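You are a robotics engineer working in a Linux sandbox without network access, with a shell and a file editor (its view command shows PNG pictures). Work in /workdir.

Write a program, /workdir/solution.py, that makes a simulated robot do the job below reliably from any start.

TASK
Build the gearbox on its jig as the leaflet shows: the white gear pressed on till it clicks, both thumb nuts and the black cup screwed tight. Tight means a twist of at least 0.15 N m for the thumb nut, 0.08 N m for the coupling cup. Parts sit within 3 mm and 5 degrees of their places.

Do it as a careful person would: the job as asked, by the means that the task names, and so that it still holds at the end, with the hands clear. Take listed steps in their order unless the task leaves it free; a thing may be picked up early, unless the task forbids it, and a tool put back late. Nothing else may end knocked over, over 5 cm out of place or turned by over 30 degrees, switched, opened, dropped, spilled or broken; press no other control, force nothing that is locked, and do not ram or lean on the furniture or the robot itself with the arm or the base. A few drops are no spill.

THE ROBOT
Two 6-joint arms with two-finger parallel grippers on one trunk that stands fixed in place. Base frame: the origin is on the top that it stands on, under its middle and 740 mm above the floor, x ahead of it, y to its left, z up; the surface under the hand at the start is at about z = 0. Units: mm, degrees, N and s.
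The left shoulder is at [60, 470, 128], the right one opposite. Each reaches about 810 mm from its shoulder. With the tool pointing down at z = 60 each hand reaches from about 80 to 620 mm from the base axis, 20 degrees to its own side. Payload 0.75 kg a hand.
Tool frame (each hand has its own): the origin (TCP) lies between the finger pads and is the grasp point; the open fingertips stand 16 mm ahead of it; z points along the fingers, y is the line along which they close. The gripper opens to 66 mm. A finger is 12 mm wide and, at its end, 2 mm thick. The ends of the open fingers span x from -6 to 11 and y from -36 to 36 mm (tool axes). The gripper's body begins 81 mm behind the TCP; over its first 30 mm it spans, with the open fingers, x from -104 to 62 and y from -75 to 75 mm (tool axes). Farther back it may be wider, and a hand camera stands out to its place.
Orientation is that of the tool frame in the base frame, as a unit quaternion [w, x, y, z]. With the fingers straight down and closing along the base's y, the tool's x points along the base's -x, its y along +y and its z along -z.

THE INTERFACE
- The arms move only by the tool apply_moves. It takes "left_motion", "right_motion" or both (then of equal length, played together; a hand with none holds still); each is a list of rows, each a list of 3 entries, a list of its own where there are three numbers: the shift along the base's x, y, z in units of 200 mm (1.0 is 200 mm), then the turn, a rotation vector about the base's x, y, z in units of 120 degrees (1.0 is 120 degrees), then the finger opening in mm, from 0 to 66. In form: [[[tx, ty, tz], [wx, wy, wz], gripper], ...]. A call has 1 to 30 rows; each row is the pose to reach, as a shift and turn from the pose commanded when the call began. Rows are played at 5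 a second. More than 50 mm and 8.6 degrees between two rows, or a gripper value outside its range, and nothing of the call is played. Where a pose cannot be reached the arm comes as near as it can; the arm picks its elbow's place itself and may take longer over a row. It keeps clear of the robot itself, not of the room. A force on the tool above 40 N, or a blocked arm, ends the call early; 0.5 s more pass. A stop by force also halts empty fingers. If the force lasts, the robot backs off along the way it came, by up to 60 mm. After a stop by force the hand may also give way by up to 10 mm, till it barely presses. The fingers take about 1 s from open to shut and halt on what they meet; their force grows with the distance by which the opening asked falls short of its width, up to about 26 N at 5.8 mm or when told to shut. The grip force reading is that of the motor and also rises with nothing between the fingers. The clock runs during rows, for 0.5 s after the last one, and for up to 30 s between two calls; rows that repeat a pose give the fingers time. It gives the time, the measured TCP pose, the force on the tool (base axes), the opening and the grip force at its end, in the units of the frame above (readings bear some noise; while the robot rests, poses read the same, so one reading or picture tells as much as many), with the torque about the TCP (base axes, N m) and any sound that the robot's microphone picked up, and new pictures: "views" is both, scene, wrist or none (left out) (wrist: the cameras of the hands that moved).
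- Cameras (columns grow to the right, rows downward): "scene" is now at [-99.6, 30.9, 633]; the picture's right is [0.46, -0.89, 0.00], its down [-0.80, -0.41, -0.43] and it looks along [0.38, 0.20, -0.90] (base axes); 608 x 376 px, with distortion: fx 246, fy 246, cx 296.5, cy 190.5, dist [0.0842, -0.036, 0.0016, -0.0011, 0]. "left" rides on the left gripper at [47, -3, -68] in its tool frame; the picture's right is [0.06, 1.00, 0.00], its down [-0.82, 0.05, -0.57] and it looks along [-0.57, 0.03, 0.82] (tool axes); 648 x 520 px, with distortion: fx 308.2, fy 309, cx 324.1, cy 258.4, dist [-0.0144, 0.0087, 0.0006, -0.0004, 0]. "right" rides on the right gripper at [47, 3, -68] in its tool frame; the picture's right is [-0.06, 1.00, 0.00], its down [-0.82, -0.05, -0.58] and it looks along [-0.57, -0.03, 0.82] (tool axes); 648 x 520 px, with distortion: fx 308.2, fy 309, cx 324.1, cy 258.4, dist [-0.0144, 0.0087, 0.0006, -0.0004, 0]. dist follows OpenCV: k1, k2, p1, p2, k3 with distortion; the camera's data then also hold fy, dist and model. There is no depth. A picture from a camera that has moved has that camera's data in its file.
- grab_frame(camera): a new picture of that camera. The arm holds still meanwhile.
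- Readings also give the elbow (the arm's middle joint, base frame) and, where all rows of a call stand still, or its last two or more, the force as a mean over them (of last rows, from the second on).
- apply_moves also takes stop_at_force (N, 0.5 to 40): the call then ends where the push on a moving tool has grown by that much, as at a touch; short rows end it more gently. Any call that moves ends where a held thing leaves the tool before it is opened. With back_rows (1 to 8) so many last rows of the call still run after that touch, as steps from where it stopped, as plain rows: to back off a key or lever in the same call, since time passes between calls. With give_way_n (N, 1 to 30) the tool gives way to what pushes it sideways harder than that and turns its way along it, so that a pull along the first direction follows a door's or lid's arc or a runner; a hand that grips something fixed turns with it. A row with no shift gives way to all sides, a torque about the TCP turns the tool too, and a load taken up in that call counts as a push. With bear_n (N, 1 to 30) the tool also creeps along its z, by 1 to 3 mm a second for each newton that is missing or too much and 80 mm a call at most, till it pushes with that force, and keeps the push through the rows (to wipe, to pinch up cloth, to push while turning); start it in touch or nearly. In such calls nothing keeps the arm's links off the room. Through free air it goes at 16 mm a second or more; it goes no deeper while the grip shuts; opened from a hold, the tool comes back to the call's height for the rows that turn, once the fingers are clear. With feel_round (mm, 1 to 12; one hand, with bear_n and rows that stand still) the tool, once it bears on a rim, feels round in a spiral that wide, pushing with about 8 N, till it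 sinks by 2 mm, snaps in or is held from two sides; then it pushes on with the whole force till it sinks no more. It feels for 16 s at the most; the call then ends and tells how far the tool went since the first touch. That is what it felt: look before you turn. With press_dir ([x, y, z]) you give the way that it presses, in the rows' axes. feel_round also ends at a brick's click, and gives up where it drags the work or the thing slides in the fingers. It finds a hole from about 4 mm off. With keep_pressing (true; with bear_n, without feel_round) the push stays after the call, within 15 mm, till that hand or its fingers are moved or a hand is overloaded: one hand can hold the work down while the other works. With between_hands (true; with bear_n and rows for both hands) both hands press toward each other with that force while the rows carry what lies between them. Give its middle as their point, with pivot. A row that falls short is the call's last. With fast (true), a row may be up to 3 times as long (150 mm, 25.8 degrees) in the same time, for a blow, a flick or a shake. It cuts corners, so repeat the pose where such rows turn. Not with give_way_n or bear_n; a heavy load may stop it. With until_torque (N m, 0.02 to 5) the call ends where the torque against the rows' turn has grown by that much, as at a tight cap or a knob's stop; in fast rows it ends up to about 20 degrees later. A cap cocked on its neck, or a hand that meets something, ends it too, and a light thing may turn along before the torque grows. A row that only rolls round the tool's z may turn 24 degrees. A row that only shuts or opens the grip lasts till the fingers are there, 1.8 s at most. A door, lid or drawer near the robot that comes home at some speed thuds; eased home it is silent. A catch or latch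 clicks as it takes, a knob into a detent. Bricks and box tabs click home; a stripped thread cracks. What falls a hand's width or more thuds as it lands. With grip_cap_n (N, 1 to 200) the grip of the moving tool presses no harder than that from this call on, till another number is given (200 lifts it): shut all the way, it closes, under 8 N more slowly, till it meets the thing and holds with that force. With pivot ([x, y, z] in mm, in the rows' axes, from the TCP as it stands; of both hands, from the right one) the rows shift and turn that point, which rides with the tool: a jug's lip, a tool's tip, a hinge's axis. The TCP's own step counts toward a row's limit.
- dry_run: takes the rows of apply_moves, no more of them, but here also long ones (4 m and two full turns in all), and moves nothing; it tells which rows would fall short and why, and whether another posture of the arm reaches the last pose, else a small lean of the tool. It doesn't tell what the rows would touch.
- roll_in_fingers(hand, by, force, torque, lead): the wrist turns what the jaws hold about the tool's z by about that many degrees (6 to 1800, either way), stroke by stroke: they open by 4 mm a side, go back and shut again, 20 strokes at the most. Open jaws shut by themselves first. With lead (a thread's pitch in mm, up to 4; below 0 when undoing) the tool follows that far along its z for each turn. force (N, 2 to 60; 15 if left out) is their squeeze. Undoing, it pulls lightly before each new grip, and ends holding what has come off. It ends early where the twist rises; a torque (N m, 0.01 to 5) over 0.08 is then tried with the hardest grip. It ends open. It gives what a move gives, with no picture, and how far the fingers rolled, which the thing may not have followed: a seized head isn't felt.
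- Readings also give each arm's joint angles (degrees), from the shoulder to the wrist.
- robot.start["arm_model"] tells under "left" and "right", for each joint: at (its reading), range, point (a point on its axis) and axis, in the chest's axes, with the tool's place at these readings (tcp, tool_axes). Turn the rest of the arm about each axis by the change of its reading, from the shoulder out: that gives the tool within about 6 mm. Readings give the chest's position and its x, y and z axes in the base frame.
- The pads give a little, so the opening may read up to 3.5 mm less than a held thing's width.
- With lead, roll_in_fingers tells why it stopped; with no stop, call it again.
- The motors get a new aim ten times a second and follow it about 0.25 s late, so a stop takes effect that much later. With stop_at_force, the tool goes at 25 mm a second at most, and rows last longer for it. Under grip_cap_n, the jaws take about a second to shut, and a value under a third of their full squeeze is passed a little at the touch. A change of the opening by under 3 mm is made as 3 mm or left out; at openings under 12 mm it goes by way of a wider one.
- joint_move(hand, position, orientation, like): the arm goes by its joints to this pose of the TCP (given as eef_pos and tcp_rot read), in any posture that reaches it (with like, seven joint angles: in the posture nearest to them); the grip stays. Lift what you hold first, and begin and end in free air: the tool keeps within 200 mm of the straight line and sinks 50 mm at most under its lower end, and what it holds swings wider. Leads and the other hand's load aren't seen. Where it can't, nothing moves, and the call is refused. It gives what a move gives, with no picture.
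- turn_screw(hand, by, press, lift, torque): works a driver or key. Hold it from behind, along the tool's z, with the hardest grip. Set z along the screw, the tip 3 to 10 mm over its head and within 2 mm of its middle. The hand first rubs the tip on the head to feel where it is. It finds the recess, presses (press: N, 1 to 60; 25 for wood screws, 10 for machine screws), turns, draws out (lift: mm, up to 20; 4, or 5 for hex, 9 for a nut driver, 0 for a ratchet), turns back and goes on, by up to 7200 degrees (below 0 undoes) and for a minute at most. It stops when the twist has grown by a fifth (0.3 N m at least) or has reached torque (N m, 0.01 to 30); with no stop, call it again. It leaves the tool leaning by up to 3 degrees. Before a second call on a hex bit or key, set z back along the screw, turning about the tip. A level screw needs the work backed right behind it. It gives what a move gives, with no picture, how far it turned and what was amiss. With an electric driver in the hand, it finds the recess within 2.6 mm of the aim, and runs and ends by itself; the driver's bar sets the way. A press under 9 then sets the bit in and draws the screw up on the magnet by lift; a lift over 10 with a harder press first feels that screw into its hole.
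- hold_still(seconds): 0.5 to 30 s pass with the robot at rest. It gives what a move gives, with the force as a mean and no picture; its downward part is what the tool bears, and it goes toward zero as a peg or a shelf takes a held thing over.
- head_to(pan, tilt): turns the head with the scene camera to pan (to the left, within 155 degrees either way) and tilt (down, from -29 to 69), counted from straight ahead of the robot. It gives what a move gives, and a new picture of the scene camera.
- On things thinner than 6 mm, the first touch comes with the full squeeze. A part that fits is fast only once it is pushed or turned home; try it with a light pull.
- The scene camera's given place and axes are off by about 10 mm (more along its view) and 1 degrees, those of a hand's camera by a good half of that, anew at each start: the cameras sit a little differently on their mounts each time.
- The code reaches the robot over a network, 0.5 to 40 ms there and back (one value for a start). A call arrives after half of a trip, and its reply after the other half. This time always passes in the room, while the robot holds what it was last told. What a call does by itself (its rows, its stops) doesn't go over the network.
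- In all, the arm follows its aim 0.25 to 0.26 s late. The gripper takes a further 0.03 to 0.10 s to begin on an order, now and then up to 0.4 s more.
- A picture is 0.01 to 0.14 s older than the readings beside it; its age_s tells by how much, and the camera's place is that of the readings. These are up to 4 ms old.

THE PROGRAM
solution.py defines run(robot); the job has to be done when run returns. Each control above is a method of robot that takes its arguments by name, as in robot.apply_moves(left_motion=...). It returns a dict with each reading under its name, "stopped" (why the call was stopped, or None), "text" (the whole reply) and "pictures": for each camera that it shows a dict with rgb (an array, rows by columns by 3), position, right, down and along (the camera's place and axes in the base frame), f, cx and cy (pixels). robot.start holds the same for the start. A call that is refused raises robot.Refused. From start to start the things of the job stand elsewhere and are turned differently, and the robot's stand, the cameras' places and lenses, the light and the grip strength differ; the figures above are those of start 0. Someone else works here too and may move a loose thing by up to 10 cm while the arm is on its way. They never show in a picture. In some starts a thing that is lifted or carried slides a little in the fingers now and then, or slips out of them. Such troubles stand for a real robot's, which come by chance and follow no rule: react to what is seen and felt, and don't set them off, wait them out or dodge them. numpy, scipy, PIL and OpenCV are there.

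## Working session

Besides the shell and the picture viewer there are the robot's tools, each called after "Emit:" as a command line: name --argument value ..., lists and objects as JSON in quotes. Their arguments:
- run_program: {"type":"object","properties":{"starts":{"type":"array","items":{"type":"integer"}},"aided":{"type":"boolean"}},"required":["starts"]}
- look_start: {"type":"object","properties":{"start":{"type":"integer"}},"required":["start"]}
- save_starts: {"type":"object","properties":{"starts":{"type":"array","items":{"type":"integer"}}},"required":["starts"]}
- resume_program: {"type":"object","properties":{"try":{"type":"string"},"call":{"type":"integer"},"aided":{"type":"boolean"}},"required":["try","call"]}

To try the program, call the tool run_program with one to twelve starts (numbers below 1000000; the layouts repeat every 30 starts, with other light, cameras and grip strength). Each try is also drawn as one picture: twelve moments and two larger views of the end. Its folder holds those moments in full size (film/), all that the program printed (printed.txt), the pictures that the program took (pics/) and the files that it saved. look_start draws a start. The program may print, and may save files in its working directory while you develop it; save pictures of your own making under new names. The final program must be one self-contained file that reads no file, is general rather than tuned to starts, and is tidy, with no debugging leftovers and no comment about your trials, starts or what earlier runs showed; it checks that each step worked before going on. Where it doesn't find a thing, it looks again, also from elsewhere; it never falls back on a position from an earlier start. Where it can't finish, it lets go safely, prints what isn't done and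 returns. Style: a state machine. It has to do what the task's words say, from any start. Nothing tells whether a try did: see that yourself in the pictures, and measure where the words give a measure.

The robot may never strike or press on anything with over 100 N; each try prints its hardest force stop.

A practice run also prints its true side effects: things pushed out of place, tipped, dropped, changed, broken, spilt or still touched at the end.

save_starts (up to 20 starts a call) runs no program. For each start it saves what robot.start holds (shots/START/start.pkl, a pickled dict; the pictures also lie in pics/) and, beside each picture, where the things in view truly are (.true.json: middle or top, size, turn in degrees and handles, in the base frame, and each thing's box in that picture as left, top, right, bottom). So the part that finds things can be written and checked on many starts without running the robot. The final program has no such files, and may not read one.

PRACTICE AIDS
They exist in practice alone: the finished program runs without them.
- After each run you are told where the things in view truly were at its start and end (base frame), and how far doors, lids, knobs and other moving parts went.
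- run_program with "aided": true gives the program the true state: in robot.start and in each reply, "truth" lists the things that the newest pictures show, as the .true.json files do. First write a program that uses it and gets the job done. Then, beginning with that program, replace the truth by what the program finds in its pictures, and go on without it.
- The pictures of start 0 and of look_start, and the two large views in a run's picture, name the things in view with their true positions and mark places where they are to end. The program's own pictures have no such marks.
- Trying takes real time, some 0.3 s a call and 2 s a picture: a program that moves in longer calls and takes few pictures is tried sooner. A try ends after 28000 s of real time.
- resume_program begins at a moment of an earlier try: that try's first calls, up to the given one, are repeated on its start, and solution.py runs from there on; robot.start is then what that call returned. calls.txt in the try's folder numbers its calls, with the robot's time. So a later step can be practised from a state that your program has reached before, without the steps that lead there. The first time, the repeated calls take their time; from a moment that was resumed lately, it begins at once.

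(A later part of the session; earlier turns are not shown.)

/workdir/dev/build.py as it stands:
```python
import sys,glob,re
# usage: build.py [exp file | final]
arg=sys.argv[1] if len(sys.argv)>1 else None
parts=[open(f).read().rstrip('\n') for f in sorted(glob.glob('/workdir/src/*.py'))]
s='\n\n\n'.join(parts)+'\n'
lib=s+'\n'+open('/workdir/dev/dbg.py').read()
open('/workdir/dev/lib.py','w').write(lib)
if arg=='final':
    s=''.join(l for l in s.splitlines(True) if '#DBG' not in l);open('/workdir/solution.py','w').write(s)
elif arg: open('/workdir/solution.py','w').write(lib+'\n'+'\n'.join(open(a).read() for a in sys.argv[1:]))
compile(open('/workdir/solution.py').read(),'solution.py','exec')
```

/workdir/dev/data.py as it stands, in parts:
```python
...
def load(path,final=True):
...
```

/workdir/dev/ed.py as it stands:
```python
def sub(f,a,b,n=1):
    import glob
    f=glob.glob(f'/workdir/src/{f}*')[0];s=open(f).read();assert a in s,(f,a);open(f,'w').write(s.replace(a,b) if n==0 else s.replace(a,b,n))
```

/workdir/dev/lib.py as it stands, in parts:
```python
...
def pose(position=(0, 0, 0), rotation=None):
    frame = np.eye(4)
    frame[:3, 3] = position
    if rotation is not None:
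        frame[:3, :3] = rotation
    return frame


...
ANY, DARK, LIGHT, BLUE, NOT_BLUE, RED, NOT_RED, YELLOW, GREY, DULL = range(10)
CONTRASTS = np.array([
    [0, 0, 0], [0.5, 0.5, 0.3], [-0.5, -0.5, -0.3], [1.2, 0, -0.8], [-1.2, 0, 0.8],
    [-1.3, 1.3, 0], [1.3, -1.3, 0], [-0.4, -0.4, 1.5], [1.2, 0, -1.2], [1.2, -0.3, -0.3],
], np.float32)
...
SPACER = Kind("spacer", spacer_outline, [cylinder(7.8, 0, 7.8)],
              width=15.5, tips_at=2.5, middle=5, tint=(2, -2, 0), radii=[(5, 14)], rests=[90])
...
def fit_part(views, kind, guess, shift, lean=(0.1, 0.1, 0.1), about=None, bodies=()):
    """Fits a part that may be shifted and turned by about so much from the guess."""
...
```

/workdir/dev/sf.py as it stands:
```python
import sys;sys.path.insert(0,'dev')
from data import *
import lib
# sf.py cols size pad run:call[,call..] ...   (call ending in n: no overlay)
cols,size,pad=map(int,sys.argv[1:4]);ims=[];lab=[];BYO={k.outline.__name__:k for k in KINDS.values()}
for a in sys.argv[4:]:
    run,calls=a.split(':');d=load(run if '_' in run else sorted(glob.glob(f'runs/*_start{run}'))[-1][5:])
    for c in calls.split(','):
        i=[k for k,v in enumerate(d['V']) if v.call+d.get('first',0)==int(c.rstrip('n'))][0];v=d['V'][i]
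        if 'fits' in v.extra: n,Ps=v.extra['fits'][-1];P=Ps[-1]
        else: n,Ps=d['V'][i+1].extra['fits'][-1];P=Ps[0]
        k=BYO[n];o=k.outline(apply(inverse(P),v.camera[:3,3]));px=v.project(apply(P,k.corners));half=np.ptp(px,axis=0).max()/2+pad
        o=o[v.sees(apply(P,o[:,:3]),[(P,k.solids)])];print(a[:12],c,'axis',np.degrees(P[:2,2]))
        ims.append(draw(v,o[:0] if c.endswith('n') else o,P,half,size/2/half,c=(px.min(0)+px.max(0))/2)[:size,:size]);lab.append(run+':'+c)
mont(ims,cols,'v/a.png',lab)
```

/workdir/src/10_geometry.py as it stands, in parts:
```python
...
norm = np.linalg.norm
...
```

```bash
cd /workdir && grep -h " check \[" runs/028_*/out.txt | sed -E 's/np\.float64//g; s/array//g; s/ +/ /g' | cut -c1-75 | sort -k9,9 | awk '{print}' | grep -E "nut|spacer|bearing"; grep -h stroke runs/028_start9/out.txt | cut -c1-150 | head -20
```

```text
[601] check [ 0.04 0.46 -0.55] 0.89 0.98 0.82 bearing [336. 241. 57.] 1 1.0
[294] check [ 0.02 0.12 -0.09] 1.99 0.85 0.87 thumb nut [326. 227. 60.] 2 0
[408] check [0.08 0.66 0.3 ] 0.53 0.86 0.88 thumb nut [324. 105. 61.] 1 0.5
[111] check [ 0.35 0.41 -0.44] 1.05 1.0 1.0 bearing [336. 241. 19.] 1 1.0 |
[112] check [ 0.15 0.54 -0.32] 0.51 1.0 1.0 bearing [327. 293. 20.] 1 1.0 |
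[118] check [ 0.19 0.27 -0.65] 1.59 0.99 1.0 bearing [336. 140. 19.] 2 0.98
[334] check [ 0.22 -0.06 5.76] 0.52 0.95 1.0 thumb nut [336. 159. 66.] 1 0.
[84] check [ 0.21 0.4 -0.55] 0.92 1.0 1.0 bearing [336. 203. 19.] 1 0.98 | 
[86] check [ 0.24 0.38 -0.51] 1.14 1.0 1.0 bearing [336. 102. 19.] 1 0.8 | 
[106] check [-0.14 0.7 -0.44] 0.78 1.0 1.0 bearing [332. 242. 19.] 1 0.99 |
[106] check [-0.19 0.77 -0.09] 0.66 1.0 1.0 bearing [325. 187. 20.] 1 1.0 |
[412] check [0.05 0.03 2.29] 4.41 1.0 0.96 bearing [327. 255. 60.] 4 1.0 | 
[442] check [-0.22 1.06 2.25] 3.55 0.99 0.95 bearing [324. 149. 60.] 4 0.99
[464] check [0.24 0.17 2.05] 4.0 0.93 0.93 bearing [336. 203. 60.] 4 1.0 | 
[491] check [-0.07 0.41 -0.37] 0.92 0.94 0.91 bearing [335. 203. 58.] 1 1.0
[565] check [-0.49 0.55 -0.16] 0.76 0.96 0.9 bearing [327. 256. 58.] 1 0.82
[80] check [-0.05 0.63 -0.35] 0.91 1.0 1.0 bearing [332. 204. 20.] 1 1.0 | 
[82] check [-0.19 0.49 -0.24] 0.86 1.0 1.0 bearing [324. 149. 20.] 1 1.0 | 
[85] check [-0.26 0.76 -0.29] 0.58 1.0 1.0 bearing [327. 256. 20.] 1 1.0 | 
[632] check [-0.21 0.09 0.37] 4.11 0.49 0.89 spacer [335. 241. 66.] 4 0.91 
[228] check [-0.15 -0.29 6.29] 0.94 0.92 1.0 thumb nut [327. 334. 67.] 1 0.
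[240] check [-0.29 -0.19 6.38] 0.54 0.85 1.0 thumb nut [326. 227. 67.] 1 0.
[249] check [-0.01 -0.62 6.03] 1.62 0.9 1.0 thumb nut [336. 281. 66.] 2 0.8
[284] check [-0.2 0.11 0.33] 2.1 0.86 0.89 thumb nut [327. 334. 61.] 2 0.98
[308] check [-0.06 0.06 -0.01] 2.04 0.75 0.87 thumb nut [336. 281. 60.] 2 0
[315] check [0.18 0.38 6.16] 0.41 0.92 1.0 thumb nut [328. 211. 67.] 0 0.9 
[347] check [0.1 0.47 6.04] 0.98 0.92 1.0 thumb nut [324. 105. 66.] 1 0.56 
[381] check [-0.04 0.66 0.46] 1.23 0.91 0.9 thumb nut [327. 211. 61.] 1 0.9
[398] check [-0.36 0.07 0.18] 3.49 0.78 0.87 thumb nut [335. 159. 61.] 3 0.
[247]  stroke 309.31 5.52 22.9 [-0.08 -0.17  8.19] [0.25, 0.31, 0.06] [ 4.  -4.2  4.3] None 
[252]  stroke 308.73 4.66 22.6 [-0.07 -0.47  7.98] [0.29, 0.27, 0.06] [ 5.  -4.3  4.9] None 
[258]  stroke 308.93 3.8 22.9 [ 0.2  -0.19  6.75] [0.32, 0.21, 0.04] [ 5.3 -5.3  2.7] None 
[263]  stroke 309.02 2.94 22.9 [ 0.64 -0.5   5.69] [-0.05, -0.29, -0.03] [ 2.2 -2.4  0.1] None 
[268]  stroke 309.3 2.08 22.6 [-0.13 -0.21  4.82] [0.05, -0.32, -0.04] [ 3.8 -4.9  0.3] None 
[273]  stroke 309.25 1.23 22.6 [-0.32 -0.07  4.2 ] [0.24, 0.3, 0.09] [ 5.6 -6.4  1. ] None 
[278]  stroke 308.85 0.37 22.9 [-0.25  0.01  5.07] [-0.13, -0.17, 0.04] [ 2.9 -4.3  2.8] None 
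[283]  stroke 53.7 0.22 22.9 [1.64 3.33 3.31] [-0.18, -0.13, -0.1] [0.4 0.5 2.4] stopped in row 4 (left hand): the torque grew by the amount asked; th
[288]  stroke 61.13 0.05 22.9 [1.68 2.07 2.91] [-0.23, -0.11, -0.12] [ 1.6 -0.7  2.3] stopped in row 4 (left hand): the torque grew by the amount aske
[353]  stroke 309.15 5.18 22.6 [0.22 0.62 8.63] [0.24, 0.26, 0.06] [ 6.  -7.1  4.1] None 
[360]  stroke 309.51 4.32 22.9 [1.57 0.08 8.01] [0.12, 0.32, 0.06] [  8.6 -10.4   2. ] None 
[367]  stroke 308.36 3.47 22.9 [0.41 0.44 6.5 ] [0.02, 0.18, 0.07] [ 6.3 -8.1  2.6] None 
[372]  stroke 309.88 2.61 22.6 [-0.2   0.88  6.  ] [0.01, -0.29, -0.03] [ 1.8 -2.5  0.5] None 
[377]  stroke 309.14 1.75 22.6 [0.97 0.03 4.2 ] [-0.1, -0.23, -0.01] [ 3.4 -4.5  1.2] None 
[383]  stroke 309.24 0.89 22.9 [0.87 0.44 3.69] [0.14, -0.01, -0.01] [ 4.2 -5.8 -0.1] None 
[388]  stroke 309.39 0.03 22.9 [ 1.68 -0.19  2.84] [0.31, 0.26, 0.11] [ 7.8 -9.5  3.2] None 
[394]  stroke 133.31 -0.34 22.6 [0.02 0.53 6.79] [-0.05, -0.02, -0.13] [ 4.2 -5.5  4.9] stopped in row 8 (left hand): the torque grew by the amount as
[402]  stroke 41.1 -0.45 22.9 [1.36 2.99 3.55] [0.19, 0.18, -0.09] [ 5.1 -6.3  4. ] stopped in row 3 (left hand): the torque grew by the amount asked;
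```

```bash
cd /workdir && cat > dev/t3.py <<'E'
import sys;sys.path.insert(0,'dev')
from data import *
import lib
d=load('028_start0');V=[v for v in d['V'] if 'spacer' in v.tag]
for c in [(-1.3,1.3,0),(-0.9,1.3,0),(-0.6,1.3,0),(-0.5,1.6,0),(-0.3,1.3,0)]:
    lib.CONTRASTS[RED]=c;R=[]
    for i,v in enumerate(V):
        if 'fits' in v.extra: P=v.extra['fits'][-1][1][-1]
        else: P=V[i+1].extra['fits'][-1][1][0]
        f=fit_part([v],SPACER,P,(1,1,1),(2,2,2));R.append((v.call,round(float(f.support),2),round(float(f.x[2]),1)))
    # absent: views of the check of the upper input bearing
    W=[v for v in d['V'] if v.tag=='check upper input bearing'][-2:]
    R.append(max(fit_part(W,SPACER,d['jig']@pose((0,21.85,62+l)),(2,2,3),(5,5,.5)).support for l in range(0,28,3)))
    print(c,R)
E
python dev/t3.py; python dev/sf.py 4 300 12 0:632n,630n 9:$(grep " held" runs/028_start9/out.txt | grep nut | head -1 | sed 's/\[\([0-9]*\)\].*/\1/'),$(grep " held" runs/028_start9/out.txt | grep nut | tail -1 | sed 's/\[\([0-9]*\)\].*/\1/'); grep -h " held" runs/028_*/out.txt | grep -E "nut|spacer|gear" | cut -c1-90
```

```text
0:632n,630n 632n axis [-2.18  3.48]
0:632n,630n 630n axis [-2.16  3.57]
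9:227,333 227 axis [ 0.14 -0.72]
9:227,333 333 axis [ 1.34 -3.12]
[235]  held 23.0 [-0.23  0.09 -0.48 -0.21 -1.93 -0.01 -0.  ] 0.66 0.97 thumb nut [338. 355
[238]  held 23.0 [-0.16  0.08  0.16 -0.37 -0.61 -0.06  0.  ] 0.79 0.97 thumb nut [336. 281
[317]  held 22.5 [ 0.22  0.19 -0.07  0.04  2.78 -0.   -0.  ] 0.43 0.95 thumb nut [201. 369
[321]  held 22.5 [ 0.64 -0.09  0.38  0.04 -1.9   0.    0.  ] 0.71 0.94 thumb nut [336. 158
[610]  held 15.2 [ 0.1  -0.16 -0.35 -0.3  -0.11  0.01 -0.  ] 0.71 0.9 spacer [248. 145.  2
[613]  held 15.2 [ 0.29 -0.05 -0.46  0.07  2.02 -0.   -0.  ] 0.81 0.9 spacer [336. 240. 10
[211]  held 22.6 [ 0.25  0.1  -0.02  0.24  0.51 -0.   -0.  ] 0.63 0.97 thumb nut [397. 256
[214]  held 22.6 [-0.21  0.11  0.28 -0.21 -1.69 -0.    0.  ] 0.78 0.97 thumb nut [327. 334
[299]  held 22.8 [-0.34  0.31 -0.19  0.1   1.01  0.   -0.  ] 0.62 1.0 thumb nut [400.  36.
[302]  held 22.8 [ 0.13 -0.28 -0.61 -0.07 -3.53  0.   -0.  ] 0.68 1.0 thumb nut [327. 211.
[227]  held 22.6 [-0.73  0.16 -0.27 -0.04  0.66 -0.   -0.  ] 0.55 1.0 thumb nut [152. 126.
[230]  held 22.6 [ 0.36 -0.02 -0.48  0.04  0.83 -0.   -0.  ] 0.6 1.0 thumb nut [327. 228. 
[308]  held 22.9 [-0.28 -0.07  0.03 -0.01  5.8  -0.    0.  ] 0.36 0.97 thumb nut [ 310. -1
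[329]  held 22.6 [-0.2   0.25 -0.64  0.23 -1.83  0.18 -0.  ] 0.57 0.99 thumb nut [245.  -3
[333]  held 22.6 [ 0.59 -0.06 -0.7  -0.4   3.22 -0.28 -0.  ] 0.65 1.0 thumb nut [323. 104.Traceback (most recent call last):
  File "/workdir/dev/t3.py", line 9, in <module>
    else: P=V[i+1].extra['fits'][-1][1][0]
            ~~~~~~~~~~~~^^^^^^^^
KeyError: 'fits'
```

View /workdir/v/a.png

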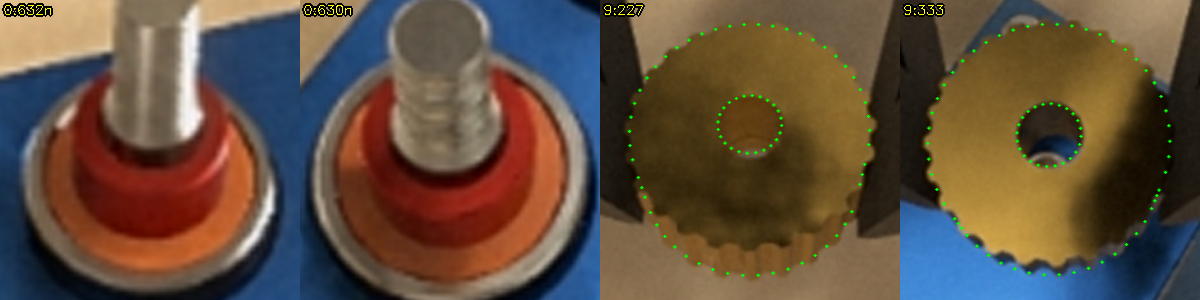

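```bash
cd /workdir && python - <<'E'
import sys;sys.path.insert(0,'dev')
from ed import sub
sub('20','''        hits = (strength[rows, best] > 0) & (abs(found - slopes @ step) < 0.9)
''','''        tolerance = (0.27 * norm(motion[..., :3], axis=(1, 2))).clip(0.9)
        hits = (strength[rows, best] > 0) & (abs(found - slopes @ step) < tolerance)
''')
E
python dev/build.py; sed -i "s/if 'spacer' in v.tag\]/if 'spacer' in v.tag and v.call<633]/" dev/t3.py; python dev/t3.py
```

```text
(-1.3, 1.3, 0) [(603, 0.94, 0.3), (610, 0.75, 0.3), (613, 0.86, 0.4), (630, 0.44, 0.4), (632, 0.51, 0.1), np.float64(0.3986013986013986)]
(-0.9, 1.3, 0) [(603, 0.97, 0.5), (610, 0.75, 0.4), (613, 0.89, 0.1), (630, 0.83, 0.3), (632, 0.79, 0.1), np.float64(0.43356643356643354)]
(-0.6, 1.3, 0) [(603, 0.97, 0.6), (610, 0.75, 0.5), (613, 0.86, 0.1), (630, 0.84, 0.1), (632, 0.86, -0.2), np.float64(0.45774647887323944)]
(-0.5, 1.6, 0) [(603, 0.97, 0.7), (610, 0.75, 0.5), (613, 0.85, 0.0), (630, 0.83, -0.1), (632, 0.87, -0.3), np.float64(0.48951048951048953)]
(-0.3, 1.3, 0) [(603, 0.97, 0.7), (610, 0.75, 0.5), (613, 0.85, -0.0), (630, 0.83, -0.1), (632, 0.87, -0.3), np.float64(0.4405594405594406)]
```

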